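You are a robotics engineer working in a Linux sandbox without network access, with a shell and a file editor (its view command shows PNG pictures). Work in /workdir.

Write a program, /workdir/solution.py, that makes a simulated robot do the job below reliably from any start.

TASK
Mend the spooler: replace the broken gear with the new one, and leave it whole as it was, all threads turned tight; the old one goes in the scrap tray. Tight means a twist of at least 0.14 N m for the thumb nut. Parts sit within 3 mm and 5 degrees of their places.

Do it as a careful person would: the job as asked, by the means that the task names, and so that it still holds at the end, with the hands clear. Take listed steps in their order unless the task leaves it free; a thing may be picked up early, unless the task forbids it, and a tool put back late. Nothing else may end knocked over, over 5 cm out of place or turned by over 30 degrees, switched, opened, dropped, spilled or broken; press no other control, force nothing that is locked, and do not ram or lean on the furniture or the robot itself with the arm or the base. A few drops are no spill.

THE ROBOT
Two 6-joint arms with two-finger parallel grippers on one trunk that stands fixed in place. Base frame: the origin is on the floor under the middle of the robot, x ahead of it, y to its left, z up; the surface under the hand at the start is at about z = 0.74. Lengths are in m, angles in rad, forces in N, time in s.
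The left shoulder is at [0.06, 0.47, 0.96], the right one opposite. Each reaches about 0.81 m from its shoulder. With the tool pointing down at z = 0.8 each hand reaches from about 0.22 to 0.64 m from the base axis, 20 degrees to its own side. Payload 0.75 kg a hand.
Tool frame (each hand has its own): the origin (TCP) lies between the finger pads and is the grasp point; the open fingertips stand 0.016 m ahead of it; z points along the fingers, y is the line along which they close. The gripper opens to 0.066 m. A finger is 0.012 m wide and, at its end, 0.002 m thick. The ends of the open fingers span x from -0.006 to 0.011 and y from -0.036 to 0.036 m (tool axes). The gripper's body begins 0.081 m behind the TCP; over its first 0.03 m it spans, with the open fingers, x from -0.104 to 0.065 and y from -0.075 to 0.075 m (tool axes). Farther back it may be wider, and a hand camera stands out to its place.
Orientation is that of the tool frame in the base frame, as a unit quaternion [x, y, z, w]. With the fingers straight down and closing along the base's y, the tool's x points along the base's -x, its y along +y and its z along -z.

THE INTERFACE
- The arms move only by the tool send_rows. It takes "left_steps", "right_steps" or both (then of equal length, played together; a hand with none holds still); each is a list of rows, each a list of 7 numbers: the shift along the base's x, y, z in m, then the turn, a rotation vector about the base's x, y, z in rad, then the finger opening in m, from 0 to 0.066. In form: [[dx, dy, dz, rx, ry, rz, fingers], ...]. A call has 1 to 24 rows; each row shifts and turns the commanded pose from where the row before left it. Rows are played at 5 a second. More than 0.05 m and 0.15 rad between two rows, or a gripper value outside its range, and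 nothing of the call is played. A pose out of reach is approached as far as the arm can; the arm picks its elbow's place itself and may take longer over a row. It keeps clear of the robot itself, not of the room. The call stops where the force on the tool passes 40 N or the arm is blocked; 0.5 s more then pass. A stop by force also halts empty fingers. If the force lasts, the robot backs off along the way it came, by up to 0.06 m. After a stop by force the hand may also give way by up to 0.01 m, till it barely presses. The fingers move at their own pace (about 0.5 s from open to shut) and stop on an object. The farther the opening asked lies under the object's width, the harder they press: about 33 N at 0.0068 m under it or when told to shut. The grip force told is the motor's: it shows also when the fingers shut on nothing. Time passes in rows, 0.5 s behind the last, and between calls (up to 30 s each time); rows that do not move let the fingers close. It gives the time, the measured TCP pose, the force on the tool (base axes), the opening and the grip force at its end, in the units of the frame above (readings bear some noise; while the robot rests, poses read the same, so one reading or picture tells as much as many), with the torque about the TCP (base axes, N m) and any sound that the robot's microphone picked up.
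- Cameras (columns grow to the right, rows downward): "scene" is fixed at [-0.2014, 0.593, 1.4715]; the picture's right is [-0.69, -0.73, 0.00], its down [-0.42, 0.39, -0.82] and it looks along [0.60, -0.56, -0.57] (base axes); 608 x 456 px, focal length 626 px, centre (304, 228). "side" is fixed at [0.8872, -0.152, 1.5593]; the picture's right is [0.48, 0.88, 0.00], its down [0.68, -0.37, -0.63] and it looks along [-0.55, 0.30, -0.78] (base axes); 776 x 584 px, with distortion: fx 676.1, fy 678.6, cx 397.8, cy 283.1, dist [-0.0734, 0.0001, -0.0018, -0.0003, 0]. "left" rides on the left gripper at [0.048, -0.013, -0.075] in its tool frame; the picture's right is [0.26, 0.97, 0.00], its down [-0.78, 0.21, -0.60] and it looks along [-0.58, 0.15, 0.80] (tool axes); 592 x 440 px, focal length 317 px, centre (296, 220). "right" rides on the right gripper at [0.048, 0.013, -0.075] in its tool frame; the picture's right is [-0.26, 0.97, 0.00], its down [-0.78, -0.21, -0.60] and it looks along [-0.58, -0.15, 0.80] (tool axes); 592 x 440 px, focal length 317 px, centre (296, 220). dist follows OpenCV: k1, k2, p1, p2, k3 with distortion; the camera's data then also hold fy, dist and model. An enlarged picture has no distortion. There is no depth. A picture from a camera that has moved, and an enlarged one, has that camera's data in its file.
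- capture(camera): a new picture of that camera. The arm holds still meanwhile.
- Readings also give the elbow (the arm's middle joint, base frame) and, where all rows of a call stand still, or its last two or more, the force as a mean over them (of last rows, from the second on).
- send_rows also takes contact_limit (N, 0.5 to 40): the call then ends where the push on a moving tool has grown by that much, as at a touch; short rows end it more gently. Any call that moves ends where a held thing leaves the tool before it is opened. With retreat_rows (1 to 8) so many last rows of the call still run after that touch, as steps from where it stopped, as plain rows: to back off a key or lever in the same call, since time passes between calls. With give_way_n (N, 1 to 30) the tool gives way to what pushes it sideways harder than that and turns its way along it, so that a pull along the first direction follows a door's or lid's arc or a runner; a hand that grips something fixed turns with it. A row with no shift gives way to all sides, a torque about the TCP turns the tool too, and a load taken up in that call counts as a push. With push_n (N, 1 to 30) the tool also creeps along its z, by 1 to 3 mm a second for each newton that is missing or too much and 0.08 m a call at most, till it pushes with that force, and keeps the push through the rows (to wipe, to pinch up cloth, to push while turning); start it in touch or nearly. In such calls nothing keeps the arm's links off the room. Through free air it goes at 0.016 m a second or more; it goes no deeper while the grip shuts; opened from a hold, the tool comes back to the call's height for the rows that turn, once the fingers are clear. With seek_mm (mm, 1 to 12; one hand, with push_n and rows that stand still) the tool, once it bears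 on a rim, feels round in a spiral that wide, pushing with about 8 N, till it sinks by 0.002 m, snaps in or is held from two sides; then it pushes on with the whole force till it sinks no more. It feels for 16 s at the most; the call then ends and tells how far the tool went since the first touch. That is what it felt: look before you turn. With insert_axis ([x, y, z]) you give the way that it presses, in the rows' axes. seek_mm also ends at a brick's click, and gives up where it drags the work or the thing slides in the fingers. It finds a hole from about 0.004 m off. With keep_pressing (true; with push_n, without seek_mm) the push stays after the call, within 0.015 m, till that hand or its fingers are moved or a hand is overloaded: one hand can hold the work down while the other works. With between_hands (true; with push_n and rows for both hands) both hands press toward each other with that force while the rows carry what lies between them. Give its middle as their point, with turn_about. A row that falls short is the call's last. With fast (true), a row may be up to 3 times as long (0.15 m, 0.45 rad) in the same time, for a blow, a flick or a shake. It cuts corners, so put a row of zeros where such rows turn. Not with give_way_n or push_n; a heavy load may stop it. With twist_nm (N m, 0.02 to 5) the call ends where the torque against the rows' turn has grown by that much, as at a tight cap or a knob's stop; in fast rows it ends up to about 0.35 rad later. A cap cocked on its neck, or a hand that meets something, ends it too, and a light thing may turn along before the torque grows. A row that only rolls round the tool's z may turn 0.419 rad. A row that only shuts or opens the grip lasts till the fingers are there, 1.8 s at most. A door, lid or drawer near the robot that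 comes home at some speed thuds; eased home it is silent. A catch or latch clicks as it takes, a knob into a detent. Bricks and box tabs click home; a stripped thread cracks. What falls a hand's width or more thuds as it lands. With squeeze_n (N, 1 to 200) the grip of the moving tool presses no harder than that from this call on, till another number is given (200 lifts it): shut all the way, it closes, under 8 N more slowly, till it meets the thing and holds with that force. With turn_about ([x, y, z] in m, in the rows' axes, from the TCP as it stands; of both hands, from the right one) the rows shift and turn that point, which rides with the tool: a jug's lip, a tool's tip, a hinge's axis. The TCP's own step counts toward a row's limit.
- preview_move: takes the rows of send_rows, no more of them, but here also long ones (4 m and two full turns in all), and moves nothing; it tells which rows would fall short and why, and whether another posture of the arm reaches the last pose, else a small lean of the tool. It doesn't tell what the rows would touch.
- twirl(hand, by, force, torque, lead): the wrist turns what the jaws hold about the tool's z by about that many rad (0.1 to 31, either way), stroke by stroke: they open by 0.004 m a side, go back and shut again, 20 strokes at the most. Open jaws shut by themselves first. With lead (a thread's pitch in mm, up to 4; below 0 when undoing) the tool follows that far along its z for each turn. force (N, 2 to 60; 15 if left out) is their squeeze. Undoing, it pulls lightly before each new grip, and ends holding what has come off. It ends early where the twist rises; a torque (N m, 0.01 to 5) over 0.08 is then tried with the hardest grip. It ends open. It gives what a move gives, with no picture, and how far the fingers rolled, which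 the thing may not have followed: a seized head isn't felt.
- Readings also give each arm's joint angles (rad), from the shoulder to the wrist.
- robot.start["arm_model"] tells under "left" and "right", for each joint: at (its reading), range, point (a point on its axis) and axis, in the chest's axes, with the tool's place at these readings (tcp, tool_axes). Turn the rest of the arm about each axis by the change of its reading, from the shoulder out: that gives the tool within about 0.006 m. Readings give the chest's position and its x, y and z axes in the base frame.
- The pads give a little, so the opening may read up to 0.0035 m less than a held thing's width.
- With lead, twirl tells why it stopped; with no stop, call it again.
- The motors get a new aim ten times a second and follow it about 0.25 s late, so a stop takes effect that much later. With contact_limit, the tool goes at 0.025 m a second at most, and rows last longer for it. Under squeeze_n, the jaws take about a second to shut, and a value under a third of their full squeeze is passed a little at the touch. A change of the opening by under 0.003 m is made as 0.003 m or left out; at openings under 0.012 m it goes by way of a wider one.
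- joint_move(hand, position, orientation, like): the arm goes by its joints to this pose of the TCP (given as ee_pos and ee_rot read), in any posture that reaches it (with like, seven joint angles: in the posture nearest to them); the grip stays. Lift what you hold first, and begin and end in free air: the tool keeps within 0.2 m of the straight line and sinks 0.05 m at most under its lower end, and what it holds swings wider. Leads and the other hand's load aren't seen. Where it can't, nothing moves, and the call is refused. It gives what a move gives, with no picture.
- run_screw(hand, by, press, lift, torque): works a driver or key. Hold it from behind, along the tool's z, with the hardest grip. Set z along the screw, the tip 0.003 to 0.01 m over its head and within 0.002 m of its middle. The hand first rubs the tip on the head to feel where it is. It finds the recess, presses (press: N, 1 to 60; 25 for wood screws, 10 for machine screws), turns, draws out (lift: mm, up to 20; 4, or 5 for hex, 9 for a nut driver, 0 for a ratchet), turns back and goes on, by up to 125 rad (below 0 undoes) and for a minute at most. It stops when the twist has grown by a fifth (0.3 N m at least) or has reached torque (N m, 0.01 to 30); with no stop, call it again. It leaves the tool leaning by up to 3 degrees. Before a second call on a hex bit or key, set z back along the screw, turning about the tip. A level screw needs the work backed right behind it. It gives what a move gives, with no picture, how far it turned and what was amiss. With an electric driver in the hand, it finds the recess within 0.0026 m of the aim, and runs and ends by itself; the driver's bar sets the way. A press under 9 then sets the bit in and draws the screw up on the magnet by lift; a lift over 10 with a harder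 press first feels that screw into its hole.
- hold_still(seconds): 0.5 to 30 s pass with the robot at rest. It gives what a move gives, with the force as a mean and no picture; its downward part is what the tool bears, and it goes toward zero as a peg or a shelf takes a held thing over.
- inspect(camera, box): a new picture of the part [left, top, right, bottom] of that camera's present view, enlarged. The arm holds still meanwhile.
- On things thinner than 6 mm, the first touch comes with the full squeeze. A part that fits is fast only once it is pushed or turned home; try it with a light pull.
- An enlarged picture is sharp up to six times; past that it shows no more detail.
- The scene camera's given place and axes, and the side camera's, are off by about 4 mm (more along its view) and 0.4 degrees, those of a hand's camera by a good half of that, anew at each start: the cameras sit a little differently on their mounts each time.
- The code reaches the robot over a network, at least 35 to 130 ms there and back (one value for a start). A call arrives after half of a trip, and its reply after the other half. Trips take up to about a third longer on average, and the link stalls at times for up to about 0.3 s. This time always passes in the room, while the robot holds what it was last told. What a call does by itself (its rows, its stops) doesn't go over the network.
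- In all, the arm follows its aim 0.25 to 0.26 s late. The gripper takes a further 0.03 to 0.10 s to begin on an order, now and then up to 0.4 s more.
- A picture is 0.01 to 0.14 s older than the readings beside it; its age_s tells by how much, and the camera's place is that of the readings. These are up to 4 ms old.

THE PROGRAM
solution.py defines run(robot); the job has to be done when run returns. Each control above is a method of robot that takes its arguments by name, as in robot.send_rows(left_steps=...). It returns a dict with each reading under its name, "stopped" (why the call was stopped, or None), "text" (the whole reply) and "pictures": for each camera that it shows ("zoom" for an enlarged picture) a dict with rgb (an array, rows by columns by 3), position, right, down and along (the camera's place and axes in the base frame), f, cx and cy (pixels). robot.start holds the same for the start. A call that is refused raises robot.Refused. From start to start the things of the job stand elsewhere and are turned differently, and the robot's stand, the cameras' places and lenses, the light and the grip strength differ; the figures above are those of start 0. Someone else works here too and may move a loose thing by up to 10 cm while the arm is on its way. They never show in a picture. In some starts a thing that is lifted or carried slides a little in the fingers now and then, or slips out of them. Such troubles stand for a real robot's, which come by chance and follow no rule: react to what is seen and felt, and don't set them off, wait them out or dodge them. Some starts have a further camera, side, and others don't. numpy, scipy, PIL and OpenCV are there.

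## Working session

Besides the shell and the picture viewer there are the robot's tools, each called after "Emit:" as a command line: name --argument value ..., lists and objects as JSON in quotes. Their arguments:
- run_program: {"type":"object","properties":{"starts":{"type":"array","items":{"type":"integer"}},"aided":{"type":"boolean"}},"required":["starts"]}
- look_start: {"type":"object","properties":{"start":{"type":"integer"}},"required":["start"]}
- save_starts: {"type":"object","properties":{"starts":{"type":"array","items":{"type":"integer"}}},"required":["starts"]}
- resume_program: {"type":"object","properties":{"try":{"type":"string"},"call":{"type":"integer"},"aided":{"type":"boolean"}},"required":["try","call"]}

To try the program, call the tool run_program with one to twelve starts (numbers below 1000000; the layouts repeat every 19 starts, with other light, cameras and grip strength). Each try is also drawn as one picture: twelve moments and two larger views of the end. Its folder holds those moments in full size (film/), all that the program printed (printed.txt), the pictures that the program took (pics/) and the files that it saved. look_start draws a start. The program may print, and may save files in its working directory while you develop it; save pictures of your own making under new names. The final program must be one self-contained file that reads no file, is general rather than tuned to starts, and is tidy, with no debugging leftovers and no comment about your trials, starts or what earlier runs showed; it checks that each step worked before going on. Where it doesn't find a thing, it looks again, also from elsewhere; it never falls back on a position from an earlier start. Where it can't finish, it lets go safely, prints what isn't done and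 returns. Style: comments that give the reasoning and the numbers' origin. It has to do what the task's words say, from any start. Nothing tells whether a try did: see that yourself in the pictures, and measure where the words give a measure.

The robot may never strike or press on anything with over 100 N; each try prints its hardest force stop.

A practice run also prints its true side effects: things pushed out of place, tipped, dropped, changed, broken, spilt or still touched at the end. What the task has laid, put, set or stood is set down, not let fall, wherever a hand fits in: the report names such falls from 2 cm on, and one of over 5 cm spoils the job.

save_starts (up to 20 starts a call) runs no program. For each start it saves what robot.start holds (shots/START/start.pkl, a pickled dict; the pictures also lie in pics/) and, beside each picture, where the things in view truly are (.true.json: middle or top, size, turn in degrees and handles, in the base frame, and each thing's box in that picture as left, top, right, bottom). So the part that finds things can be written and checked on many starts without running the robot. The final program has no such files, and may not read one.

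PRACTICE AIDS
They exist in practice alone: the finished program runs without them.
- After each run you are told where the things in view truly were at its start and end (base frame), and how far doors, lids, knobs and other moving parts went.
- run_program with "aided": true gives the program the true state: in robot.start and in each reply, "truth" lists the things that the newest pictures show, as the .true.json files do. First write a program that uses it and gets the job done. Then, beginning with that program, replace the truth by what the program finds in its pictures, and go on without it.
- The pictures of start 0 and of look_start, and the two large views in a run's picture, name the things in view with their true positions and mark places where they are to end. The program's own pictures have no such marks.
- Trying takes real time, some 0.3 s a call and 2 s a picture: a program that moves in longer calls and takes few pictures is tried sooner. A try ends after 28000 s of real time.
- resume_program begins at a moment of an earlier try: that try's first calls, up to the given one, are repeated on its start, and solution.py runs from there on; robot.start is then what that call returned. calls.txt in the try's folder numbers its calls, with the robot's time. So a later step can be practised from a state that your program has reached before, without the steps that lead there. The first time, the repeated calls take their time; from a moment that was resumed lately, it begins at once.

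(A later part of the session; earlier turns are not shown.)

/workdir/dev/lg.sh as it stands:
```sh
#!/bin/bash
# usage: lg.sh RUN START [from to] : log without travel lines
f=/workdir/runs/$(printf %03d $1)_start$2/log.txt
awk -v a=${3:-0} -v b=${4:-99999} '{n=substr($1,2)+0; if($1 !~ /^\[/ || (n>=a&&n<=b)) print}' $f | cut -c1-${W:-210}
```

```bash
cd /workdir && W=230 dev/lg.sh 36 8 300 800 | grep -v "settle\|travel"
```

```text
[301] look l cover OK 0.7s dP [ 0.1  0.   0.1  0.  -0.  -0. ] plate 0.59/238 new 0.67/90 old 0.12/25 W1 0.57/408 W2 0.19/70 cover 0.35/136 | d [ 1.5  0.2  0.8 -0.1  0.8  0. ] inhand [ 6.   0.1 16.6]
[301] plan cover left [276 -86 759] hd -90 lean 7 s0.574 c26 0.0s
[305] look l cover NOT SEEN 0.3s dP [-0.3 -0.1  0.4 -0.  -0.  -0. ] plate 0.49/34 cover 0.26/94 | d [ 1.4 -0.1 -0.7 -0.1  0.   0. ] inhand [ 6.   0.1 16.6]
[314] advance left 4.8 xy [-0.6  0.4] z/F 10.9/-2 9.8/1 9.7/0 6.0/3 4.9/6 4.8/9 4.8/10
[318] look l cover OK 0.3s dP [-0.3  0.1 -0.5 -0.   0.  -0. ] plate 0.50/30 cover 0.36/129 | d [ 1.   6.8  0.1  0.1 -0.3 -0.6]
[318] === STEP 4 the broken gear put in the scrap tray t 386.7
[318] plan old left [369  59 773] hd -90 lean 6 s0.531 c19 -> [247 304 761] hd 25 lean 6 s0.260 c8 0.4s
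[321] look l old NOT SEEN 0.1s dP [-0.6 -0.1  0.1  0.  -0.1 -0.1] plate 0.61/414 new 0.71/188 old 0.25/98 cover 0.28/21 W1 0.74/178 W2 0.58/243 | d [ 0.1  0.1  0.1 -0.1  0.1 -0.1]
[322] look l old NOT SEEN 0.2s dP [ 0.   0.1  0.   0.  -0.  -0. ] plate 0.61/412 new 0.71/187 old 0.27/107 cover 0.28/21 W1 0.74/178 W2 0.58/243 | d [ 0.1  0.1  0.1 -0.   0.  -0. ]
[327] look l old OK 0.3s dP [-0.5 -0.1  0.1  0.   0.  -0. ] plate 0.61/535 old 0.39/449 cover 0.36/31 W1 0.65/664 W2 0.71/560 | d [-0.  -0.   0.4 -0.3 -0.1 -0.1]
[332] advance left -0.2 xy [0.  0.2] z/F 18.8/-1 18.0/-0 13.4/0 8.6/1 3.6/1 -0.2/1
[334] grip w 41.8 {'squeeze_n': 200}
[337] look l old OK 0.3s dP [ 0.1 -0.   0.1  0.  -0.   0. ] plate 0.65/396 new 0.50/22 W1 0.66/549 W2 0.59/352 old 0.41/512 | d [-0.7  0.  -0.4  0.4 -0.9  0.1] inhand [ 2.8  0.1 11.9]
[337] plan old left [247 303 760] hd 24 lean 7 s0.263 c8 0.0s
[341] look l tray OK 0.5s dP [ 0.  -0.1  0.9 -0.1  0.  -0. ] plate 0.14/5 tray 0.34/179 cone 0.46/114 old 0.61/382 | d [ 0.8 -0.5 -0.2 -0.2  0.  -0.4]
[345] look l old OK 0.2s dP [-0.1  0.1 -0.2  0.  -0.1 -0. ] tray 0.26/207 cone 0.43/76 old 0.57/710 | d [ 0.1  0.1 -0.4  0.1 -0.1  0. ] inhand [ 2.6  0.1 12.2]
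[352] advance left 4.6 xy [-2.1  1. ] z/F 13.7/1 10.7/0 8.4/1 5.7/1 4.9/12 4.6/17
[356] look l old OK 0.6s dP [-0.1 -0.2  0.4 -0.   0.  -0. ] tray 0.33/222 old 0.51/315 crank 0.45/63 cone 0.46/95 | d [ 1.9 -1.3  0.1  0.1 -0.2  0.2]
[356] === STEP 5 the new gear put on t 425.5
[356] plan new left [222  51 758] hd -176 lean 6 s0.456 c16 -> [369  62 773] hd -82 lean 6 s0.494 c12 0.1s
[360] look l new OK 0.4s dP [ 0.   0.2 -0.2 -0.   0.   0. ] new 0.63/386 cover 0.27/53 | d [-1.3 -0.3  0.  -0.1  0.3  0.2]
[365] look l new OK 0.1s dP [ 0.  -0.1  0.1 -0.   0.   0. ] new 0.63/772 cover 0.23/30 | d [-0.2  0.  -0.  -0.1  0.2  0.1]
[372] advance left -0.4 xy [0.  0.4] z/F 18.5/-1 17.8/2 15.4/1 11.7/2 8.2/1 5.0/1 3.0/1 -0.4/5
[374] grip w 42.0 {'squeeze_n': 200}
[377] look l new OK 0.1s dP [-0. -0. -0. -0.  0. -0.] cover 0.33/43 new 0.60/663 | d [-0.7  0.1 -0.1 -0.2 -0.1  0.3] inhand [ 2.3  0.1 11.9]
[377] plan new left [369  63 772] hd -82 lean 6 s0.494 c11 0.0s
[382] look l new OK 0.2s dP [-0.6  0.2  0.2 -0.  -0.1 -0.1] plate 0.66/534 cover 0.33/29 W1 0.64/348 W2 0.62/28 new 0.58/628 | d [ 0.2  0.  -0.4 -0.  -0.1  0. ] inhand [ 2.5  0.  11.5]
[385] look l new OK 0.2s dP [-0.2 -0.1 -0.2  0.  -0.   0. ] plate 0.66/538 cover 0.33/23 W1 0.66/598 W2 0.70/139 new 0.57/624 | d [ 0.   0.  -0.1  0.   0.   0. ] inhand [ 2.5  0.  11.5]
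[397] advance left 1.0 xy [-0.3  0.5] z/F 35.0/0 30.5/1 26.2/1 22.2/1 17.6/1 14.2/4 9.5/1 4.8/2 2.0/2 1.1/6 1.1/9 1.0/14
[401] press 4 F 6.0 -> 10.1 dz -0.0 snapped False
[407] look l new OK 0.3s dP [-0.  -0.1  0.1  0.   0.1 -0. ] plate 0.67/564 new 0.63/700 W1 0.69/888 W2 0.69/603 | d [ 0.2 -0.2  0.4 -0.3 -0.3 -0.1]
[407] sits new True [ 0.2 -0.2  0.4 -0.3 -0.3 -0.1] [0.37, 0.064, 0.762] y33.0 t0
[407] === STEP 6 the cover put on t 474.9
[407] plan cover left [279 -87 757] hd -90 lean 6 s0.579 c29 -> [369  76 786] hd -90 lean 6 s0.485 c22 0.0s
[410] look l cover OK 0.2s dP [-0.4  0.2  0.4 -0.1 -0.1 -0. ] plate 0.44/63 cover 0.40/119 | d [-1.3  2.3  0.1  0.  -0.2 -0.3]
[415] look l cover OK 0.3s dP [-0.2 -0.  -0.2 -0.  -0.  -0. ] plate 0.50/31 cover 0.39/139 | d [-0.4  8.8  0.1 -0.  -0.2 -0.1]
[422] advance left -0.2 xy [0.4 0.2] z/F 18.4/-1 13.9/-1 11.1/-2 9.5/0 8.3/1 5.4/1 2.7/1 -0.2/6
[424] grip w 32.8 {'squeeze_n': 200}
[426] look l cover NOT SEEN 0.3s dP [ 0.  -0.1 -0.1 -0.   0.  -0. ] plate 0.33/50 cover 0.22/82 | d [ 1.4  0.1 -0.2 -0.1  0.5 -0.5] inhand [ 3.4  0.9 15. ]
[426] plan cover left [368  76 786] hd -90 lean 6 s0.485 c21 0.0s
[430] look l cover OK 0.7s dP [-0.6  0.2  0.1  0.1 -0.1 -0.1] plate 0.61/264 new 0.45/233 W1 0.54/371 W2 0.27/94 cover 0.38/148 | d [-0.1  0.2  0.1 -0.  -0.  -0.3] inhand [ 3.3  0.1 15.1]
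[433] look l cover OK 0.7s dP [-0.  -0.1 -0.   0.1 -0.  -0. ] plate 0.61/245 new 0.43/221 W1 0.54/396 W2 0.20/76 cover 0.38/153 | d [-0.2  0.1  0.2  0.   0.3 -0.1] inhand [ 3.1  0.1 15.3]
[441] advance left 20.4 xy [-0.6  0.8] z/F 23.5/0 21.0/-1 20.3/3 20.4/10 20.4/5 20.4/8
[451] advance left 20.3 xy [-2.1  1.5] z/F 25.3/-2 25.4/-0 21.4/0 20.3/5 20.4/10 20.3/13
[463] advance left 20.4 xy [-1.1  0.9] z/F 27.1/-2 26.4/-0 25.0/1 22.5/0 21.3/1 20.5/4 20.4/8 20.4/12
[465] look l cover OK 0.7s dP [ 0.1 -0.1  0.   0.  -0.   0. ] plate 0.55/205 new 0.35/170 W1 0.52/435 W2 0.09/35 cover 0.39/159 | d [0.1 0.1 0.1 0.1 0.5 0.2] inhand [ 3.2  0.1 15.2]
[468] look l cover OK 0.7s dP [ 0.   0.1 -0.1  0.  -0.   0. ] plate 0.58/233 new 0.43/212 W1 0.53/395 W2 0.19/69 cover 0.37/150 | d [-0.1  0.2  0.1 -0.1  0.2 -0. ] inhand [ 3.1  0.1 15.3]
[480] advance left 20.4 xy [-1.1  1.2] z/F 24.2/0 24.2/0 24.3/1 21.8/-0 21.1/1 20.3/4 20.3/8 20.4/4 20.4/8
[489] advance left 20.2 xy [-0.2  0.3] z/F 24.0/-2 22.9/0 22.5/0 20.7/2 20.3/5 20.2/11
[496] advance left 20.4 xy [-1.1  0.6] z/F 25.2/0 22.0/0 20.3/7 20.4/13 20.4/10
[498] look l cover OK 0.7s dP [ 0.  0. -0.  0. -0. -0.] plate 0.57/225 new 0.38/188 W1 0.53/417 W2 0.11/41 cover 0.39/160 | d [-0.1  0.  -0.1  0.1  0.7  0.2] inhand [ 2.9  0.1 15.1]
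[501] look l cover OK 0.7s dP [-0.1 -0.  -0.   0.  -0.  -0. ] plate 0.58/242 new 0.43/212 W1 0.55/421 W2 0.17/60 cover 0.38/156 | d [-0.   0.1  0.   0.1  0.  -0. ] inhand [ 2.9  0.1 15.1]
[506] advance left 20.4 xy [-1.2  1. ] z/F 26.0/-2 22.6/0 20.3/2 20.5/6 20.4/7
[516] advance left 20.4 xy [-1.4  1.1] z/F 26.2/0 25.8/2 21.4/1 20.3/8 20.3/11 20.4/15
[524] advance left 20.3 xy [-0.4  0.9] z/F 23.4/-2 21.4/-0 21.3/2 20.4/3 20.2/7 20.3/14
[526] look l cover OK 0.6s dP [-0.  -0.   0.2  0.  -0.  -0. ] plate 0.56/220 new 0.40/193 W1 0.55/435 W2 0.12/42 cover 0.38/162 | d [-0.5  0.1  0.1  0.1  0.4  0.1] inhand [ 2.4  0.1 15.1]
[530] look l cover OK 0.6s dP [-0.1  0.2  0.  -0.  -0.  -0. ] plate 0.57/234 new 0.41/203 W1 0.55/412 W2 0.13/45 cover 0.36/143 | d [-0.2  0.1 -0.1  0.1 -0.1 -0. ] inhand [ 2.2  0.1 15. ]
[538] advance left 20.6 xy [-0.   0.8] z/F 24.1/-1 23.0/-2 21.1/3 21.0/4 20.6/8
[547] advance left 20.4 xy [-0.1  1.2] z/F 23.8/-1 23.5/0 20.4/1 20.3/6 20.4/9
[557] advance left 20.6 xy [-1.6  1.4] z/F 22.9/-2 23.5/0 21.5/-0 20.6/8 20.6/11 20.6/10
[559] look l cover OK 0.2s dP [-0.1 -0.1 -0.1  0.  -0.  -0. ] plate 0.58/219 new 0.34/161 W1 0.54/474 W2 0.13/47 cover 0.44/187 | d [ 0.3  0.2  0.4 -0.3  0.9 -0. ] inhand [ 2.5  0.2 15.2]
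[563] look l cover OK 0.7s dP [ 0.1  0.1  0.1 -0.  -0.   0. ] plate 0.59/244 new 0.41/203 W1 0.56/424 W2 0.15/54 cover 0.37/146 | d [-0.   0.1 -0.2  0.  -0.2  0.1] inhand [ 2.4  0.1 15.1]
[570] advance left 20.5 xy [-0.8  1. ] z/F 26.5/0 26.0/1 21.2/1 20.5/7 20.4/10 20.5/13
[577] advance left 20.3 xy [0.2 1.2] z/F 23.1/-1 22.5/2 20.9/1 20.6/4 20.3/10
[586] advance left 20.3 xy [-1.5  1.8] z/F 22.8/0 23.1/1 20.6/3 20.2/5 20.3/8
[588] look l cover OK 0.7s dP [ 0.1 -0.   0.   0.  -0.   0. ] plate 0.58/229 new 0.38/181 W1 0.54/451 W2 0.11/39 cover 0.40/166 | d [-0.4  0.1  0.1  0.   0.7  0. ] inhand [ 2.   0.1 15. ]
[591] look l cover OK 0.7s dP [-0.1 -0.1 -0.   0.  -0.   0. ] plate 0.59/250 new 0.43/213 W1 0.56/424 W2 0.12/41 cover 0.37/162 | d [-1.9  0.  -0.4  0.1 -0.9  0.1] inhand [ 0.2  0.  14.8]
[600] advance left 21.2 xy [-1.4  1.5] z/F 24.0/0 22.0/1 21.5/4 20.8/8 21.0/6 21.1/4 21.2/10
[611] advance left 20.9 xy [-1.   1.3] z/F 26.7/-0 25.3/-1 23.4/1 23.3/0 20.9/4 20.8/6 20.9/10
[620] advance left 20.7 xy [-0.8  1.2] z/F 25.4/-2 23.5/0 21.4/2 20.8/3 20.7/10 20.7/15
[621] !! PRINT trying again: the cover does not go on
[621] !! RECOVER
[623] plan cover left [369  80 786] hd -90 lean 9 s0.476 c23 0.0s
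[626] look l cover OK 0.6s dP [-0.   0.2  0.1  0.  -0.  -0. ] plate 0.60/264 new 0.45/228 W1 0.55/389 W2 0.20/69 cover 0.37/159 | d [-0.2  0.  -0.2  0.1 -0.4  0.1] inhand [ 0.   0.  14.7]
[628] look l cover OK 0.7s dP [-0.1  0.  -0.   0.  -0.  -0. ] plate 0.57/231 new 0.41/192 W1 0.53/437 W2 0.14/50 cover 0.39/157 | d [-0.2  0.1  0.2  0.1  0.  -0.1] inhand [-0.2  0.  14.8]
[641] advance left 20.6 xy [-0.4  0.3] z/F 26.2/-1 24.5/-0 22.3/0 21.6/2 21.2/2 21.2/-0 21.4/0 20.8/4 20.7/4 20.6/9
[652] advance left 20.8 xy [-1.5  1.1] z/F 25.4/-1 23.8/0 23.0/0 21.1/4 20.9/7 20.9/4 20.8/9
[664] advance left 20.7 xy [-0.6  1. ] z/F 27.4/-1 27.4/-0 25.6/1 25.7/1 21.5/1 20.8/6 20.7/9 20.7/13
[666] look l cover OK 0.1s dP [-0.2  0.   0.1  0.  -0.  -0. ] plate 0.58/218 new 0.36/161 W1 0.54/492 W2 0.14/50 cover 0.41/176 | d [ 0.5  0.1  0.3  0.   0.4 -0.1] inhand [ 0.2  0.1 15.1]
[669] look l cover OK 0.7s dP [ 0.1  0.2 -0.   0.  -0.   0. ] plate 0.58/229 new 0.40/195 W1 0.54/441 W2 0.12/42 cover 0.37/158 | d [-1.9  0.  -0.2  0.1 -0.6  0. ] inhand [-1.7  0.1 15. ]
[677] advance left 20.6 xy [-0.2  1.8] z/F 26.4/1 23.8/-1 22.0/0 21.4/1 20.8/5 20.7/8 20.6/12
[685] advance left 20.4 xy [-0.   1.2] z/F 23.9/-2 22.2/1 21.6/1 20.5/6 20.4/10 20.4/13
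[695] advance left 20.7 xy [-0.8  1. ] z/F 24.8/-2 23.7/1 21.6/0 20.8/3 20.8/5 20.7/15
[697] look l cover OK 0.1s dP [-0.  -0.1  0.1 -0.  -0.  -0. ] plate 0.55/197 new 0.33/146 W1 0.52/493 W2 0.10/34 cover 0.42/180 | d [-0.2  0.   0.1  0.2  0.3  0. ] inhand [-1.8  0.  15.1]
[699] look l cover OK 0.7s dP [-0.3 -0.1 -0.1  0.  -0.  -0. ] plate 0.58/222 new 0.37/170 W1 0.53/496 W2 0.11/36 cover 0.40/173 | d [-0.3  0.1  0.1  0.1  0.  -0.1] inhand [-2.1  0.1 15.2]
[704] advance left 20.8 xy [-0.7  0.9] z/F 24.5/-2 22.5/0 20.8/0 20.7/5 20.8/10
[713] advance left 20.8 xy [-0.1  1. ] z/F 25.9/-2 25.5/-0 21.3/1 20.8/6 20.8/8
[720] advance left 20.6 xy [-0.5  0.6] z/F 25.2/-1 24.8/0 23.7/0 20.9/-1 20.7/5 20.6/9
[722] look l cover OK 0.2s dP [ 0.1  0.   0.   0.  -0.   0. ] plate 0.58/211 new 0.34/154 W1 0.52/498 W2 0.12/43 cover 0.42/183 | d [ 0.1  0.  -0.1  0.   0.1  0. ] inhand [-2.   0.1 15.1]
[726] look l cover OK 0.7s dP [ 0.2 -0.   0.1 -0.  -0.   0. ] plate 0.57/225 new 0.41/194 W1 0.54/472 W2 0.13/47 cover 0.38/169 | d [-0.1  0.1 -0.   0.1 -0.1 -0. ] inhand [-2.1  0.1 15.1]
[735] advance left 20.7 xy [-0.5  1.1] z/F 24.6/-2 22.3/-1 22.2/1 20.9/4 20.8/7 20.7/13
[743] advance left 20.7 xy [-1.5  0.3] z/F 25.8/-3 26.1/-0 24.1/1 21.7/0 20.7/7 20.7/14 20.7/15
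[752] advance left 20.9 xy [-0.5  1.1] z/F 26.4/-0 24.1/1 21.1/0 20.8/7 20.9/15
[754] look l cover OK 0.2s dP [-0.4 -0.  -0.1  0.  -0.  -0. ] plate 0.57/204 new 0.32/140 W1 0.53/510 W2 0.11/37 cover 0.43/189 | d [-0.1  0.1  0.1  0.   0.3 -0. ] inhand [-2.1  0.1 15.1]
[759] look l cover OK 0.2s dP [ 0.   0.1  0.1 -0.  -0.  -0. ] plate 0.58/229 new 0.40/176 W1 0.52/484 W2 0.15/53 cover 0.40/172 | d [-0.2  0.1 -0.1  0.1 -0.1 -0. ] inhand [-2.3  0.1 15. ]
[766] advance left 21.0 xy [-1.3  1.1] z/F 24.8/0 24.1/1 21.8/1 21.1/4 20.9/6 21.0/12
[774] advance left 21.0 xy [-0.8  0.5] z/F 24.6/-2 21.7/-1 21.7/1 21.6/2 21.3/3 21.0/8
[783] advance left 20.7 xy [-0.1  0.6] z/F 24.9/0 23.3/1 20.8/1 20.7/13 20.7/13
[785] look l cover OK 0.1s dP [ 0.1 -0.   0.  -0.  -0.  -0. ] plate 0.57/206 new 0.32/137 W1 0.53/501 W2 0.10/35 cover 0.44/193 | d [ 0.1  0.  -0.   0.2  0.1 -0. ] inhand [-2.2  0.1 15. ]
[792] look l cover OK 0.7s dP [ 0.1  0.1 -0.   0.  -0.   0. ] plate 0.58/225 new 0.38/176 W1 0.53/468 W2 0.10/36 cover 0.38/171 | d [-1.5  0.1  0.3  0.   0.1 -0.1] inhand [-3.7  0.1 15.3]
[800] advance left 20.5 xy [-1.1  0.4] z/F 24.0/1 21.6/0 20.8/4 20.6/13 20.5/17
```

```bash
cd /workdir && W=200 dev/lg.sh 36 8 801 1227 | grep -v "settle\|travel" | grep -v "advance left 2[01]" | cut -c1-200; ls runs/036_start8/f04[0-3]*
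```

```text
[812] advance left 15.9 xy [-0.9  0.7] z/F 25.1/-2 25.5/0 22.6/-0 20.5/3 20.4/4 16.2/5 16.1/12 15.9/18
[823] advance left 16.1 xy [-1.9  0.6] z/F 21.8/-3 21.6/-0 19.6/0 17.7/1 16.3/2 16.2/6 16.1/13
[824] !! PRINT trying again: the cover does not go on
[824] !! RECOVER
[826] plan cover left [368  84 786] hd -90 lean 9 s0.469 c23 0.0s
[829] look l cover OK 0.6s dP [-0.2 -0.1 -0.2  0.   0.  -0.1] plate 0.59/248 new 0.44/211 W1 0.55/449 W2 0.40/139 cover 0.35/162 | d [-0.7  0.1 -1.9 -0.2 -4.2 -0. ] inhand [-4.1  0.1 14.4]
[833] look l cover OK 0.1s dP [-0.  -0.   0.1 -0.   0.  -0. ] plate 0.55/205 new 0.41/189 W1 0.51/482 W2 0.19/68 cover 0.40/183 | d [-0.1  0.1  0.4 -0.   0.2 -0. ] inhand [-4.2  0.1 14.7]
[844] advance left 16.3 xy [-1.4  0.5] z/F 24.2/0 24.0/1 21.1/1 20.4/3 18.1/4 16.4/7 16.4/10 16.3/17
[853] advance left 16.0 xy [-1.1  0.1] z/F 17.2/-2 18.1/0 16.4/2 16.2/6 16.0/11
[862] advance left 16.3 xy [-1.4  0.6] z/F 18.9/-2 17.1/-1 16.3/6 16.3/8 16.3/12
[864] look l cover OK 0.7s dP [-0.2  0.   0.1 -0.   0.   0. ] plate 0.55/177 new 0.34/144 W1 0.55/499 W2 0.28/102 cover 0.36/173 | d [-4.6  0.2 -0.7 -0.1 -2.9 -0.2] inhand [-8.6  0.1 14.7]
[871] look l cover OK 0.7s dP [-0.1 -0.   0.   0.  -0.  -0. ] plate 0.55/187 new 0.39/173 W1 0.51/485 W2 0.26/92 cover 0.35/181 | d [-0.2  0.2 -0.4 -0.3 -0.5 -0. ] inhand [-8.9  0.2 14.4]
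[883] advance left 0.2 xy [ 0.5 -0.8] z/F 20.2/-2 20.2/0 18.7/0 17.5/1 15.6/0 13.3/0 12.5/1 10.0/0 6.8/0 3.0/0 0.2/5
[884] press 1 F 4.8 -> 8.9 dz -0.1 snapped False
[889] look l cover OK 0.2s dP [-0.1  0.1 -0.   0.  -0.  -0. ] plate 0.50/244 new 0.40/212 cover 0.52/269 W1 0.56/558 W2 0.23/96 | d [-0.5  0.1 -0.5  0.2  0.8 -0.1]
[889] sits cover True [-0.5  0.1 -0.5  0.2  0.8 -0.1] [0.37, 0.082, 0.773] y-90.0 t0
[889] === STEP 7 the thumb nut put on t 877.1
[889] plan nut left [358 256 757] hd 15 lean 0 s0.368 c14 -> [369  64 793] hd -60 lean 0 s0.512 c14 0.0s
[892] look l nut OK 0.3s dP [-0.4  0.1  0.4  0.  -0.   0. ] plate 0.39/157 tray 0.40/126 cover 0.42/49 nut 0.67/88 crank 0.44/119 W1 0.61/133 | d [-0.4  0.2 -0.  -0.1  0.1 -2.1]
[896] look l nut OK 0.3s dP [ 0.  -0.1  0.6 -0.   0.   0. ] plate 0.13/45 tray 0.36/46 cover 0.48/28 nut 0.58/309 crank 0.46/160 | d [ 0.1  0.2  0.  -0.   0.2  0.8]
[901] advance left -0.1 xy [-0.6  1.9] z/F 18.3/0 14.6/1 11.0/1 7.3/1 3.5/1 -0.1/1
[904] grip w 20.6 {'squeeze_n': 200}
[907] look l nut OK 0.3s dP [ 0.  -0.2  0.3 -0.1  0.   0. ] plate 0.12/41 tray 0.37/56 cover 0.46/29 crank 0.54/124 nut 0.45/270 | d [0.5 0.1 0.1 0.4 2.9 0. ] inhand [-0.7  0.2 10.7]
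[907] plan nut left [368  64 793] hd -45 lean 3 s0.500 c10 0.0s
[912] look l nut OK 0.3s dP [ 0.2 -0.1  0.1  0.   0.   0.1] plate 0.64/413 tray 0.29/44 new 0.44/275 cover 0.41/193 W1 0.44/144 W2 0.35/203 nut 0.61/372 | d [-0.3  0.1 -0.2 -0.3 -3.1 -0.1] inhand [-0.
[920] look l nut OK 0.3s dP [-0.1  0.1  0.2 -0.1 -0.   0. ] plate 0.69/448 tray 0.30/31 new 0.43/248 cover 0.42/196 W1 0.52/213 W2 0.32/182 nut 0.60/380 | d [ 0.   0.1 -0.3 -0.1 -0.3  0.1] inhand [-0.
[928] advance left 10.3 xy [-1.8  0.3] z/F 10.9/-2 10.1/6 10.1/6 10.1/8 10.3/10
[939] advance left 7.3 xy [-0.2 -0.2] z/F 14.2/-1 14.2/0 13.0/-0 9.6/1 7.7/2 7.3/6 7.3/11
[941] press 2 F 0.1 -> 5.0 dz -0.1 snapped False
[942]   roll 2.60 twist -0.00 lag -0.000 w 19.3 drift [ 0.4 -1.7 -1.1] F [ 1.6 -0.1  4.9]
[943]   roll 2.60 twist -0.02 lag 0.001 w 19.5 drift [-1.1  1.  -0.7] F [-1.   0.5 -1.9]
[947]   roll -5.24 twist 0.05 lag -0.008 w 35.7 drift [-0.2  2.8 -1.6] F [-1.1  1.7 -0.3]
[951] look l nut OK 0.3s dP [0.1 0.2 0.1 0.  0.  0. ] plate 0.69/420 tray 0.26/53 new 0.34/253 cover 0.45/462 nut 0.54/320 crank 0.32/41 cone 0.41/25 W1 0.60/359 W2 0.37/236 | d [-0.   0.1 -0.3  0.1 -
[957] grip w 21.0 {'squeeze_n': 24}
[961] press 4 F -0.1 -> 5.0 dz -0.1 snapped False
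[962]   roll 2.60 twist 0.02 lag -0.004 w 21.0 drift [ 0.3 -0.8 -1. ] F [-1.3  2.7  9.5]
[963]   roll 2.60 twist -0.03 lag -0.002 w 20.8 drift [-1.   0.6 -0.4] F [-2.4  3.4  0.1]
[967]   roll -5.21 twist -0.01 lag -0.009 w 35.7 drift [-0.1  1.6 -1.7] F [-0.5  1.9 -0.6]
[971] look l nut OK 0.3s dP [-0.1  0.   0.1 -0.  -0.  -0. ] plate 0.68/419 tray 0.25/54 new 0.35/266 cover 0.43/448 nut 0.50/297 crank 0.27/30 cone 0.34/14 W1 0.58/327 W2 0.34/218 | d [-0.   0.2 -0.1 
[973] grip w 20.4 {'squeeze_n': 24}
[976] press 3 F 0.5 -> 4.7 dz 0.0 snapped False
[977]   roll 2.60 twist 0.00 lag 0.002 w 19.7 drift [-1.8  4.4 -5.2] F [-6.1  5.8  4.6]
[978]   roll 2.60 twist -0.03 lag -0.002 w 19.7 drift [ 4.2 -2.5 -0.2] F [ 1.  -2.  -0.8]
[982]   roll -5.20 twist 0.02 lag -0.011 w 35.7 drift [ 0.8 -0.3 -0.7] F [-0.7  1.2 -0.2]
[986] look l nut OK 0.3s dP [ 0.1  0.1  0.1  0.   0.  -0. ] plate 0.67/416 tray 0.26/53 new 0.36/267 cover 0.44/464 nut 0.50/289 crank 0.31/38 cone 0.38/15 W1 0.56/336 W2 0.38/245 | d [-0.   0.2  0.  
[991] grip w 21.0 {'squeeze_n': 24}
[992]   roll 2.60 twist 0.01 lag -0.002 w 21.0 drift [ 0.  -0.  -0.4] F [ 0.1  0.6 -0.5]
[993]   roll 2.60 twist -0.07 lag -0.005 w 21.0 drift [ 0.   0.1 -0.5] F [-0.5 -1.9  0.1]
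[997]   roll -5.22 twist -0.02 lag -0.010 w 35.9 drift [ 1.7  1.1 -0.3] F [-0.3 -0.9 -0.4]
[1000] look l nut OK 0.3s dP [ 0.1 -0.1 -0.1  0.   0.   0. ] plate 0.68/426 tray 0.27/56 new 0.35/259 cover 0.41/379 nut 0.50/295 crank 0.32/38 cone 0.33/17 W1 0.59/354 W2 0.38/249 | d [-0.1  0.1  0.1
[1003] grip w 19.7 {'squeeze_n': 24}
[1004]   roll 2.60 twist -0.02 lag -0.003 w 19.5 drift [ 0.4 -0.1 -0.6] F [ 0.7 -1.6  2.8]
[1005]   roll 2.60 twist -0.08 lag -0.004 w 19.5 drift [-0.5  0.3 -0.1] F [ 0.6  0.8 -2.2]
[1009]   roll -5.23 twist 0.02 lag -0.016 w 35.7 drift [-0.9  0.7 -1.5] F [-0.6  0.6 -1.4]
[1013] look l nut OK 0.4s dP [-0.2  0.2 -0.   0.  -0.  -0. ] plate 0.66/408 tray 0.26/53 new 0.35/259 cover 0.39/308 nut 0.46/267 crank 0.31/37 cone 0.34/14 W1 0.57/333 W2 0.37/239 | d [ 0.   0.1  0.1
[1015] grip w 21.0 {'squeeze_n': 24}
[1016]   roll 0.60 twist -0.03 lag 0.003 w 21.0 drift [ 0.1  0.2 -0.1] F [-0.4  0.1  5.6]
[1017]   roll 0.60 twist -0.01 lag 0.006 w 21.0 drift [-0.  -0.  -0.1] F [-0.3 -1.7  6. ]
[1018]   roll 0.60 twist -0.01 lag 0.003 w 21.0 drift [-0.  -0.1 -0.1] F [0.7 0.  4. ]
[1019]   roll 0.60 twist -0.03 lag -0.000 w 21.0 drift [-0.   0.  -0.1] F [ 0.3 -0.3  2.9]
[1020]   roll 0.60 twist 0.00 lag -0.013 w 21.0 drift [-0.  -0.  -0.2] F [ 1.2 -2.1  1.6]
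[1021]   roll 0.60 twist -0.01 lag -0.016 w 21.0 drift [-0.1  0.1 -0.1] F [-0.2  0.7  0.4]
[1022]   roll 0.60 twist 0.01 lag -0.006 w 21.0 drift [-0.1  0.1 -0. ] F [ 1.6 -1.8  0.9]
[1023]   roll 0.60 twist -0.03 lag -0.008 w 21.0 drift [-0.1 -0.   0. ] F [ 0.3 -1.   0.5]
[1027]   roll -4.82 twist 0.03 lag -0.009 w 35.9 drift [ 0.2  2.9 -0.2] F [-1.   2.8  0.3]
[1032] look l nut OK 0.3s dP [ 0.  -0.2  0.   0.   0.  -0. ] plate 0.64/385 tray 0.27/52 new 0.33/231 cover 0.44/458 nut 0.46/269 crank 0.35/44 cone 0.31/15 W1 0.59/357 W2 0.36/245 | d [-0.   0.1  0. 
[1035] grip w 20.6 {'squeeze_n': np.int64(24)}
[1036]   roll 0.60 twist -0.07 lag 0.011 w 20.6 drift [-0.1 -0.1 -0.4] F [ 1.8 -1.8  0.4]
[1037]   roll 0.60 twist -0.01 lag 0.004 w 20.6 drift [ 0.1 -0.1 -0.1] F [ 0.8 -1.4  0.5]
[1038]   roll 0.60 twist -0.01 lag 0.005 w 20.6 drift [ 0.1 -0.1 -0.1] F [ 2.  -2.9  1.5]
[1039]   roll 0.60 twist -0.02 lag -0.002 w 20.6 drift [-0.1 -0.1 -0. ] F [ 0.9 -3.3  1. ]
[1040]   roll 0.60 twist -0.04 lag -0.007 w 20.6 drift [-0.1 -0.1 -0.1] F [ 2.7 -3.7  0.8]
[1041]   roll 0.60 twist -0.03 lag -0.008 w 20.6 drift [-0.3  0.1  0.1] F [ 3.2 -4.9 -2. ]
[1042]   roll 0.60 twist -0.01 lag -0.005 w 20.6 drift [-0.1  0.1 -0. ] F [ 2.8 -4.1 -3.4]
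[1043]   roll 0.60 twist -0.05 lag -0.007 w 19.7 drift [-0.1  0.3  0.9] F [ 1.6 -2.3 -2.8]
[1047]   roll -4.82 twist 0.01 lag -0.005 w 35.7 drift [-0.3  4.  -1.9] F [-0.2 -0.1 -0.8]
[1052] look l nut OK 0.3s dP [ 0.1  0.2  0.1 -0.   0.   0. ] plate 0.64/397 tray 0.30/48 new 0.33/230 cover 0.39/360 nut 0.47/277 crank 0.34/43 cone 0.24/8 W1 0.58/374 W2 0.36/242 | d [-0.   0.1  0.  
[1058] grip w 19.5 {'squeeze_n': np.int64(24)}
[1059]   roll 0.60 twist -0.05 lag 0.003 w 19.5 drift [-0.1 -0.  -0.1] F [-0.6 -0.8  0.2]
[1060]   roll 0.60 twist -0.01 lag 0.003 w 19.5 drift [-0.   0.1 -0.1] F [ 1.2 -2.2  3.2]
[1061]   roll 0.60 twist -0.07 lag 0.005 w 19.5 drift [-0.1  0.1 -0.1] F [ 0.1 -2.7  3.4]
[1062]   roll 0.60 twist -0.07 lag -0.000 w 19.5 drift [ 0.1  0.1 -0.1] F [ 0.4 -2.1  0.8]
[1063]   roll 0.60 twist -0.19 lag 0.007 w 19.9 drift [-0.3  0.7  0. ] F [-1.7 -0.2  0.3]
[1064]   roll 0.03 twist -0.30 lag 0.022 w 19.9 drift [0.  0.2 0. ] F [-1.7 -0.1 -0.9]
[1065]   roll 0.03 twist -0.25 lag 0.017 w 20.2 drift [-0.1  0.2 -0. ] F [-2.8  2.   0.3]
[1066]   roll 0.03 twist -0.19 lag 0.018 w 20.2 drift [0.1 0.5 0.2] F [-1.5  1.   0.2]
[1067]   roll 0.03 twist -0.17 lag 0.012 w 20.4 drift [ 0.1  0.2 -0. ] F [-1.3  0.2  2. ]
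[1068]   roll 0.03 twist -0.24 lag 0.014 w 20.4 drift [-0.1  0.3  0. ] F [-2.   1.   0.6]
[1073] look l nut OK 0.3s dP [-0.1  0.   0.2  0.  -0.1 -0. ] plate 0.61/274 new 0.45/377 cover 0.49/301 nut 0.53/263 W1 0.52/282 W2 0.40/272 | d [-0.  -0.5 -0.8 -1.4  0.4 -0.6]
[1073] sits nut True [-0.  -0.5 -0.8 -1.4  0.4 -0.6] [0.37, 0.064, 0.782] y-92.0 t0
[1073] === STEP 8 the crank put on t 1074.6
[1073] plan crank left [442 266 763] hd -32 lean 6 s0.411 c20 -> [369 117 798] hd -90 lean 12 s0.503 c16 0.0s
[1076] look l crank OK 0.4s dP [ 0.6  0.4  0.2 -0.1  0.   0. ] plate 0.38/64 cover 0.25/10 crank 0.80/130 W1 0.55/106 | d [ -9.5 -11.    0.1   0.2   0.1 -16.8]
[1076] !! PRINT trying again: the crank is not where it was
[1076] !! RECOVER
[1078] plan crank left [433 255 763] hd -49 lean 6 s0.409 c31 -> [369 117 798] hd -90 lean 12 s0.503 c16 0.0s
[1081] look l crank OK 0.5s dP [ 0.3  0.  -0.1 -0.   0.   0. ] plate 0.30/110 cover 0.38/47 crank 0.81/139 W1 0.36/59 | d [-0.4 -0.3  0.1  0.1  0.2  0.2]
[1083] look l crank OK 0.2s dP [ 0.3  0.1  0.3 -0.   0.1  0. ] plate 0.26/75 crank 0.75/231 | d [-0.   0.4  0.1  0.   0.1 -0. ]
[1088] advance left -0.7 xy [-1.9 -1.1] z/F 17.5/0 12.7/2 9.4/2 6.0/2 1.5/1 -0.7/2
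[1094] grip w 21.0 {'squeeze_n': 200}
[1096] look l crank OK 0.1s dP [-0.1 -0.1 -0.  -0.  -0.   0. ] plate 0.27/72 crank 0.68/269 | d [ 0.6 -0.5  0.   0.4  0.3 -0.4] inhand [ 2.5 -0.4 10.1]
[1096] plan crank left [369 117 797] hd -91 lean 12 s0.500 c16 0.0s
[1100] look l crank OK 0.2s dP [-0.2  0.4 -0.1 -0.1 -0.1  0. ] plate 0.53/141 new 0.34/84 cover 0.39/112 nut 0.53/83 W1 0.61/246 W2 0.26/84 crank 0.62/234 | d [-0.9 -0.5 -0.1  0.2 -2.3  0.3] inhand [ 
[1103] look l crank OK 0.2s dP [-0.1 -0.1  0.  -0.  -0.  -0. ] plate 0.50/122 new 0.30/83 cover 0.41/158 nut 0.54/89 W1 0.61/255 W2 0.27/95 crank 0.59/224 | d [-0.3 -0.5  0.1  0.1 -0.9  0.2] inhand [ 
[1110] advance left 13.3 xy [-0.2 -0. ] z/F 18.6/-1 18.0/0 17.9/1 14.6/-0 13.6/3 13.5/6 13.3/9
[1120] advance left 13.2 xy [-1.  -0.5] z/F 18.1/-0 17.7/0 14.7/2 13.3/7 13.3/10 13.2/14
[1130] advance left 12.6 xy [-0.1  1.5] z/F 17.3/-2 17.9/1 13.4/2 12.8/0 12.6/4 12.6/9
[1132] look l crank OK 0.2s dP [-0.  -0.1 -0.1 -0.  -0.1  0. ] plate 0.49/121 new 0.31/88 cover 0.39/152 nut 0.54/89 W1 0.58/244 W2 0.25/92 crank 0.57/225 | d [ 0.5 -0.3  0.1  0.4  1.9  0.3] inhand [ 
[1135] look l crank OK 0.2s dP [-0.1 -0.1 -0.1  0.  -0.1 -0. ] plate 0.51/122 new 0.30/85 cover 0.40/151 nut 0.52/85 W1 0.63/263 W2 0.27/92 crank 0.59/234 | d [ 0.  -0.3 -0.1  0.2 -0.   0.1] inhand [ 
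[1143] advance left 13.0 xy [-0.2 -0.3] z/F 15.7/-2 15.7/-2 13.8/-1 13.0/4 12.9/10 13.0/15
[1156] !! heard: snap
[1159] advance left 0.3 xy [-0.4  0.2] z/F 17.2/1 16.7/0 13.1/0 13.0/7 12.2/10 11.9/10 4.7/1 1.8/5 1.4/8 0.6/14 0.6/16 0.3/20
[1159] press 0 F 0.4 -> 0.4 dz 0.0 snapped True
[1164] look l crank OK 0.2s dP [-0.1 -0.2 -0.2  0.   0.  -0. ] plate 0.50/216 new 0.41/165 cover 0.48/296 nut 0.54/89 crank 0.64/351 W1 0.54/252 W2 0.24/88 | d [-0.1  0.2 -0.2  0.2 -0.3  0.2]
[1164] sits crank True [-0.1  0.2 -0.2  0.2 -0.3  0.2] [0.37, 0.145, 0.805] y-90.0 t0
[1164] === STEP 9 the cone put on t 1154.9
[1164] plan cone left [404 402 826] hd -45 lean 6 s0.341 c91 -> [370  24 865] hd -45 lean 6 s0.533 c136 0.0s
[1167] look l cone OK 0.3s dP [ 0.1 -0.2  0.2  0.   0.   0. ] plate 0.33/26 tray 0.30/33 cone 0.57/208 | d [ 0.6 -2.1 -0.  -0.1  0.  -0.3]
[1170] look l cone OK 0.0s dP [-0.  -0.   0.1 -0.  -0.  -0. ] cone 0.47/231 | d [-0.3 -0.1 -0.  -0.1  0.  -0.2]
[1175] advance left 0.4 xy [ 0.3 -1.1] z/F 17.4/1 14.1/1 11.0/1 7.4/0 3.9/1 0.4/1
[1179] grip w 28.8 {'squeeze_n': 200}
[1181] look l cone OK 0.1s dP [0. 0. 0. 0. 0. 0.] cone 0.44/237 | d [-0.4  0.8  0.  -0.4 -0.   0.2] inhand [2.9 0.2 8.1]
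[1181] plan cone left [370  24 864] hd -45 lean 6 s0.533 c135 0.0s
[1185] look l cone OK 0.1s dP [-0.1 -0.   0.1  0.1 -0.  -0. ] plate 0.59/168 new 0.36/51 cover 0.41/45 nut 0.35/38 W1 0.68/175 cone 0.48/257 | d [ 0.2  0.2  0.  -0.   0.1  0.2] inhand [2.9 0.1 8.2]
[1192] look l cone OK 0.1s dP [-0.   0.1 -0.   0.1 -0.   0. ] plate 0.61/182 new 0.34/51 cover 0.42/48 nut 0.34/40 W1 0.67/177 cone 0.48/257 | d [ 0.   0.2 -0.  -0.   0.  -0. ] inhand [2.9 0.2 8.1]
[1206] advance left 2.0 xy [-1.1  1.1] z/F 15.4/-1 15.2/-2 15.3/-1 15.2/-1 12.2/0 8.8/1 7.4/0 4.6/1 2.1/2 2.0/6 2.0/8
[1220] press 14 F 5.4 -> 15.5 dz -0.4 snapped False
[1225] look l cone OK 0.1s dP [ 0.2 -0.  -0.1  0.   0.   0. ] plate 0.56/128 new 0.51/45 cover 0.28/28 nut 0.49/32 cone 0.46/190 W1 0.72/140 | d [ 0.3  0.3  1.5 -0.3 -0.1  0.6]
[1225] sits cone True [ 0.3  0.3  1.5 -0.3 -0.1  0.6] [0.37, 0.026, 0.827] y-89.0 t0
[1227] !! PRINT DONE
[1227] !! PRINT calls 1227 sim 1222 real 1038 cpu 53
runs/036_start8/f0407_0.jpg
runs/036_start8/f0407_1.jpg
runs/036_start8/f0410_0.jpg
runs/036_start8/f0415_0.jpg
runs/036_start8/f0426_0.jpg
runs/036_start8/f0430_0.jpg
runs/036_start8/f0433_0.jpg
```

```bash
cd /workdir && cat dev/sh.py && python3 -c "
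import cv2,numpy as np
ims=[cv2.imread('runs/036_start8/f%04d_0.jpg'%n) for n in (410,415,426,433)]
cv2.imwrite('/tmp/v.png',np.vstack([np.hstack(ims[:2]),np.hstack(ims[2:])]))"
```

```text
import sys,glob,cv2
from plot import grid
run=sorted(glob.glob('/workdir/runs/'+sys.argv[1]+'*'))[-1]
fs=sorted(glob.glob(run+'/f*.jpg'))
if len(sys.argv)>2:
    lo,hi=int(sys.argv[2]),int(sys.argv[3]);fs=[f for f in fs if lo<=int(f.split('/')[-1][1:5])<=hi]
fs=fs[:12]
grid([cv2.imread(f) for f in fs],3 if len(fs)<=9 else 4,'/tmp/v.png');print(len(fs))
```

View /tmp/v.png

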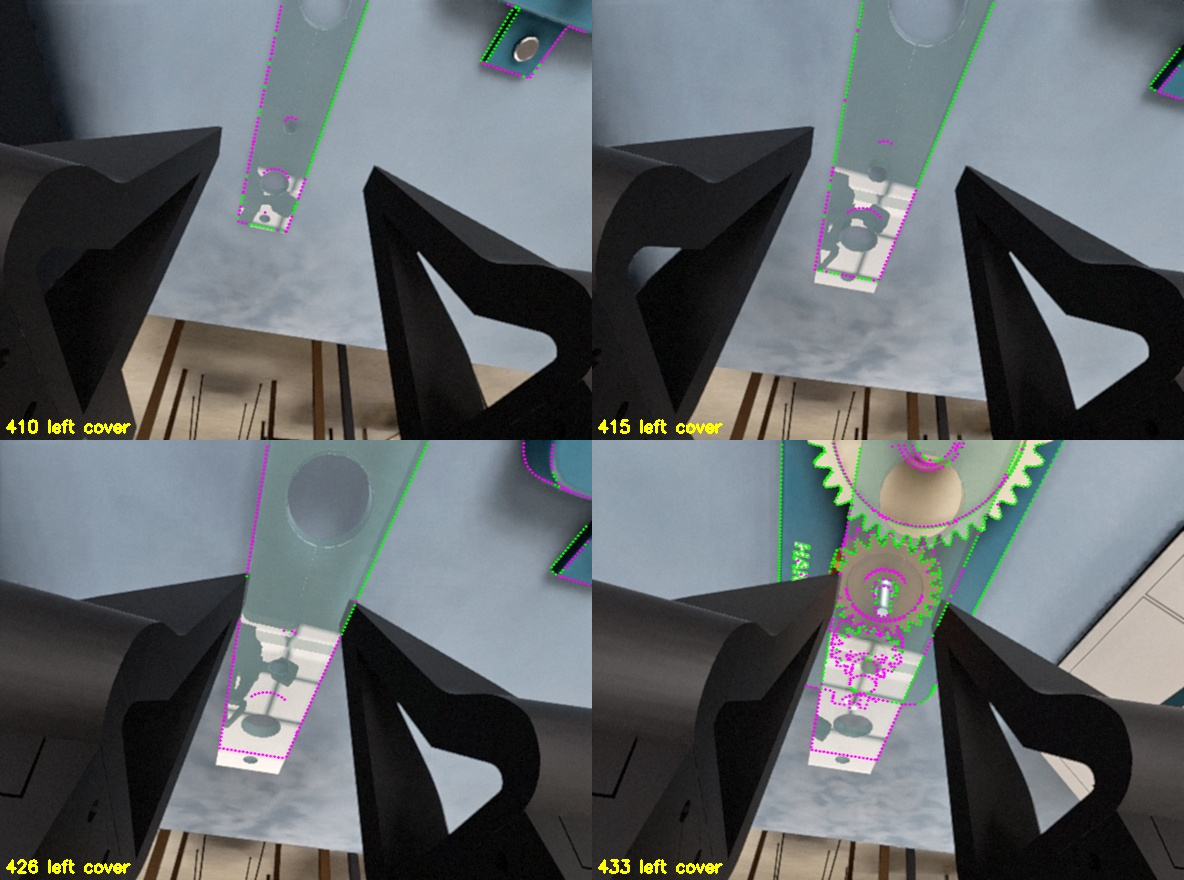

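```bash
cd /workdir && W=170 dev/lg.sh 36 4 | grep -v "settle\|travel" | awk '/STEP 3/{f=1} f' | head -40; ls runs/036_start4/f0*_0.jpg | tail -45 | tr '\n' ' '
```

```text
[299] === STEP 3 the cover taken off t 382.6
[299] plan cover right [421 -20 786] hd 90 lean 6 s0.562 c22 -> [ 329 -277  756] hd 135 lean 6 s0.336 c37 0.0s
[303] look r cover OK 0.2s dP [ 0.3  0.2  0.5 -0.1  0.1  0.1] plate 0.56/308 tray 0.41/162 old 0.18/54 cover 0.33/124 W1 0.59/383 W2 0.56/84 | d [-0.2  0.1  0.1  0.1 -0.1
[305] look r cover NOT SEEN 0.2s dP [ 0.3  0.2  0.3 -0.2  0.   0. ] plate 0.60/350 tray 0.38/163 old 0.15/44 cover 0.30/127 W1 0.57/309 W2 0.55/81 | d [-0.3  0.   0.2  0.
[306] look r cover NOT SEEN 0.2s dP [ 0.1  0.1  0.  -0.1  0.   0. ] plate 0.60/350 tray 0.39/168 old 0.15/43 cover 0.29/126 W1 0.57/307 W2 0.52/81 | d [-0.3  0.   0.3  0.
[311] advance left -2.6 xy [0.7 2.4] z/F 18.6/1 14.1/1 10.0/1 7.1/2 1.7/-0 -2.6/2
[317] grip w 32.9 {'squeeze_n': 200}
[319] look r cover OK 0.7s dP [ 0.  -0.2  0.1 -0.   0.   0. ] plate 0.65/372 tray 0.38/164 old 0.06/15 W1 0.51/177 W2 0.57/111 cover 0.30/141 | d [ 0.3  0.1 -0.8 -0.2 -0.
[319] plan cover right [ 329 -277  753] hd 135 lean 6 s0.335 c35 0.0s
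[323] look r cover NOT SEEN 0.5s dP [ 0.1  1.3 -0.3 -0.1 -0.1 -0.2] plate 0.58/18 new 0.79/339 cover 0.29/126 | d [-0.7 -0.4  2.4 -0.1 -0.4 -0.2] inhand [ 3.   0.1 11.7]
[330] advance left 7.1 xy [-1.  -0.7] z/F 11.9/-1 8.6/0 7.3/7 7.2/12 7.1/21
[334] look r cover NOT SEEN 0.6s dP [ 0.4  0.6  0.3 -0.   0.  -0.1] plate 0.62/44 new 0.80/349 cover 0.28/102 nut 0.59/33 crank 0.68/48 | d [1.3 0.  0.  0.  0.  0. ]
[335] look r cover NOT SEEN 0.6s dP [ 0.   0.   0.1  0.   0.  -0. ] plate 0.63/45 new 0.79/345 cover 0.26/97 nut 0.59/35 crank 0.68/48 | d [ 1.3  0.1  0.  -0.   0.  -0. ]
[335] !! PRINT trying again: the cover is not where it was
[335] !! RECOVER
[340] look r plate OK 0.1s dP [-0.4  0.1  0.2 -0.  -0.  -0. ] plate 0.61/95 new 0.63/153 nut 0.80/64 crank 0.43/40 cone 0.45/41 W2 0.61/60
[343] look r plate OK 0.2s dP [ 0.4  1.6 -0.1 -0.1  0.  -0.1] plate 0.44/178 tray 0.41/78 new 0.64/168 old 0.35/45 nut 0.49/35 crank 0.29/32 cone 0.48/137 W1 0.44/114 W2 
[347] look r plate OK 0.1s dP [-0.6  0.   1.1 -0.1 -0.1 -0. ] plate 0.59/234 new 0.65/152 nut 0.72/75 cone 0.48/78 W2 0.63/184
[347] find 0.47 [ 344. -288.] 43
[350] look r cover OK 0.7s dP [ 0.2  0.2  0.1 -0.   0.  -0. ] plate 0.59/106 new 0.66/195 cover 0.47/167 crank 0.69/32 cone 0.32/26 W2 0.55/46 | d [-2.5  0.9 -0.  -0.4  0
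[350] plan cover right [ 334 -279  756] hd -45 lean 0 s0.334 c37 -> [ 348 -296  756] hd -45 lean 0 s0.337 c38 0.0s
[353] look r cover NOT SEEN 0.4s dP [ 0.   0.1 -0.1 -0.   0.   0. ] new 0.76/422 cover 0.15/49 | d [-1.1 -0.5  0.  -0.2 -0.2 -0. ]
[353] !! PRINT trying again: the cover is not where it was
[353] !! RECOVER
[358] look r plate OK 0.1s dP [-0.1  0.2  0.1 -0.  -0.  -0. ] plate 0.63/101 new 0.63/151 nut 0.79/64 crank 0.48/42 cone 0.43/37 W2 0.58/72
[361] look r plate OK 0.2s dP [ 0.2  1.  -0.1 -0.1  0.  -0. ] plate 0.46/182 tray 0.39/74 new 0.63/168 old 0.30/40 nut 0.51/37 crank 0.29/32 cone 0.48/138 W1 0.43/111 W2 
[364] look r plate OK 0.1s dP [-0.5  0.   1.  -0.1 -0.1 -0.1] plate 0.58/222 new 0.66/167 old 0.52/44 nut 0.75/76 cone 0.50/81 W2 0.66/215
[364] find 0.48 [ 344. -288.] 43
[367] look r cover OK 0.6s dP [ 0.1  0.3  0.1 -0.   0.  -0. ] plate 0.57/101 new 0.65/188 cover 0.43/154 crank 0.69/29 cone 0.32/29 W2 0.52/40 | d [-2.4  0.8 -0.  -0.4 -0
[367] plan cover right [ 334 -279  756] hd -45 lean 0 s0.334 c37 -> [ 348 -296  756] hd -45 lean 0 s0.337 c38 0.0s
[370] look r cover NOT SEEN 0.3s dP [ 0.  0. -0. -0.  0.  0.] new 0.75/409 cover 0.16/74 | d [-1.5 -0.1  0.  -0.1 -0.1  0.1]
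[371] look r cover NOT SEEN 0.3s dP [ 0.  0.  0. -0.  0.  0.] new 0.74/416 cover 0.16/74 | d [-1.4 -0.1  0.  -0.1 -0.1  0. ]
[371] !! PRINT trying again: the cover is not where it was
[371] !! RECOVER
[376] look r plate OK 0.1s dP [-0.4  0.1  0.2 -0.  -0.  -0. ] plate 0.63/102 new 0.62/153 nut 0.80/65 crank 0.44/43 cone 0.45/40 W2 0.59/62
[379] look r plate OK 0.2s dP [ 0.5  0.7 -0.  -0.   0.1 -0. ] plate 0.45/183 tray 0.42/78 new 0.64/169 old 0.35/45 nut 0.49/36 crank 0.65/69 cone 0.48/139 W1 0.42/106 W2 
[382] look r plate OK 0.1s dP [-0.6 -0.   0.9 -0.1 -0.1 -0.1] plate 0.58/218 new 0.68/175 old 0.52/44 nut 0.74/75 cone 0.52/83 W2 0.67/225
[382] find 0.49 [ 344. -288.] 43
[385] look r cover OK 0.6s dP [ 0.2  0.1  0.1 -0.   0.   0. ] plate 0.57/103 new 0.65/190 cover 0.43/150 crank 0.51/33 cone 0.30/24 W2 0.59/55 | d [-2.3  0.9 -0.1 -0.4  0
[385] plan cover right [ 334 -279  756] hd -45 lean 0 s0.334 c37 -> [ 348 -296  756] hd -45 lean 0 s0.337 c38 0.0s
runs/036_start4/f0361_0.jpg runs/036_start4/f0364_0.jpg runs/036_start4/f0367_0.jpg runs/036_start4/f0370_0.jpg runs/036_start4/f0371_0.jpg runs/036_start4/f0376_0.jpg runs/036_start4/f0379_0.jpg runs/036_start4/f0382_0.jpg runs/036_start4/f0385_0.jpg runs/036_start4/f0388_0.jpg runs/036_start4/f0389_0.jpg runs/036_start4/f0394_0.jpg runs/036_start4/f0397_0.jpg runs/036_start4/f0400_0.jpg runs/036_start4/f0403_0.jpg runs/036_start4/f0406_0.jpg runs/036_start4/f0407_0.jpg runs/036_start4/f0412_0.jpg runs/036_start4/f0415_0.jpg runs/036_start4/f0418_0.jpg runs/036_start4/f0421_0.jpg runs/036_start4/f0424_0.jpg runs/036_start4/f0425_0.jpg runs/036_start4/f0430_0.jpg runs/036_start4/f0433_0.jpg runs/036_start4/f0436_0.jpg runs/036_start4/f0439_0.jpg runs/036_start4/f0442_0.jpg runs/036_start4/f0443_0.jpg runs/036_start4/f0448_0.jpg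 runs/036_start4/f0451_0.jpg runs/036_start4/f0454_0.jpg runs/036_start4/f0457_0.jpg runs/036_start4/f0460_0.jpg runs/036_start4/f0465_0.jpg runs/036_start4/f0468_0.jpg runs/036_start4/f0471_0.jpg runs/036_start4/f0474_0.jpg runs/036_start4/f0477_0.jpg runs/036_start4/f0482_0.jpg runs/036_start4/f0485_0.jpg runs/036_start4/f0488_0.jpg runs/036_start4/f0491_0.jpg runs/036_start4/f0494_0.jpg runs/036_start4/f0495_0.jpg 
```

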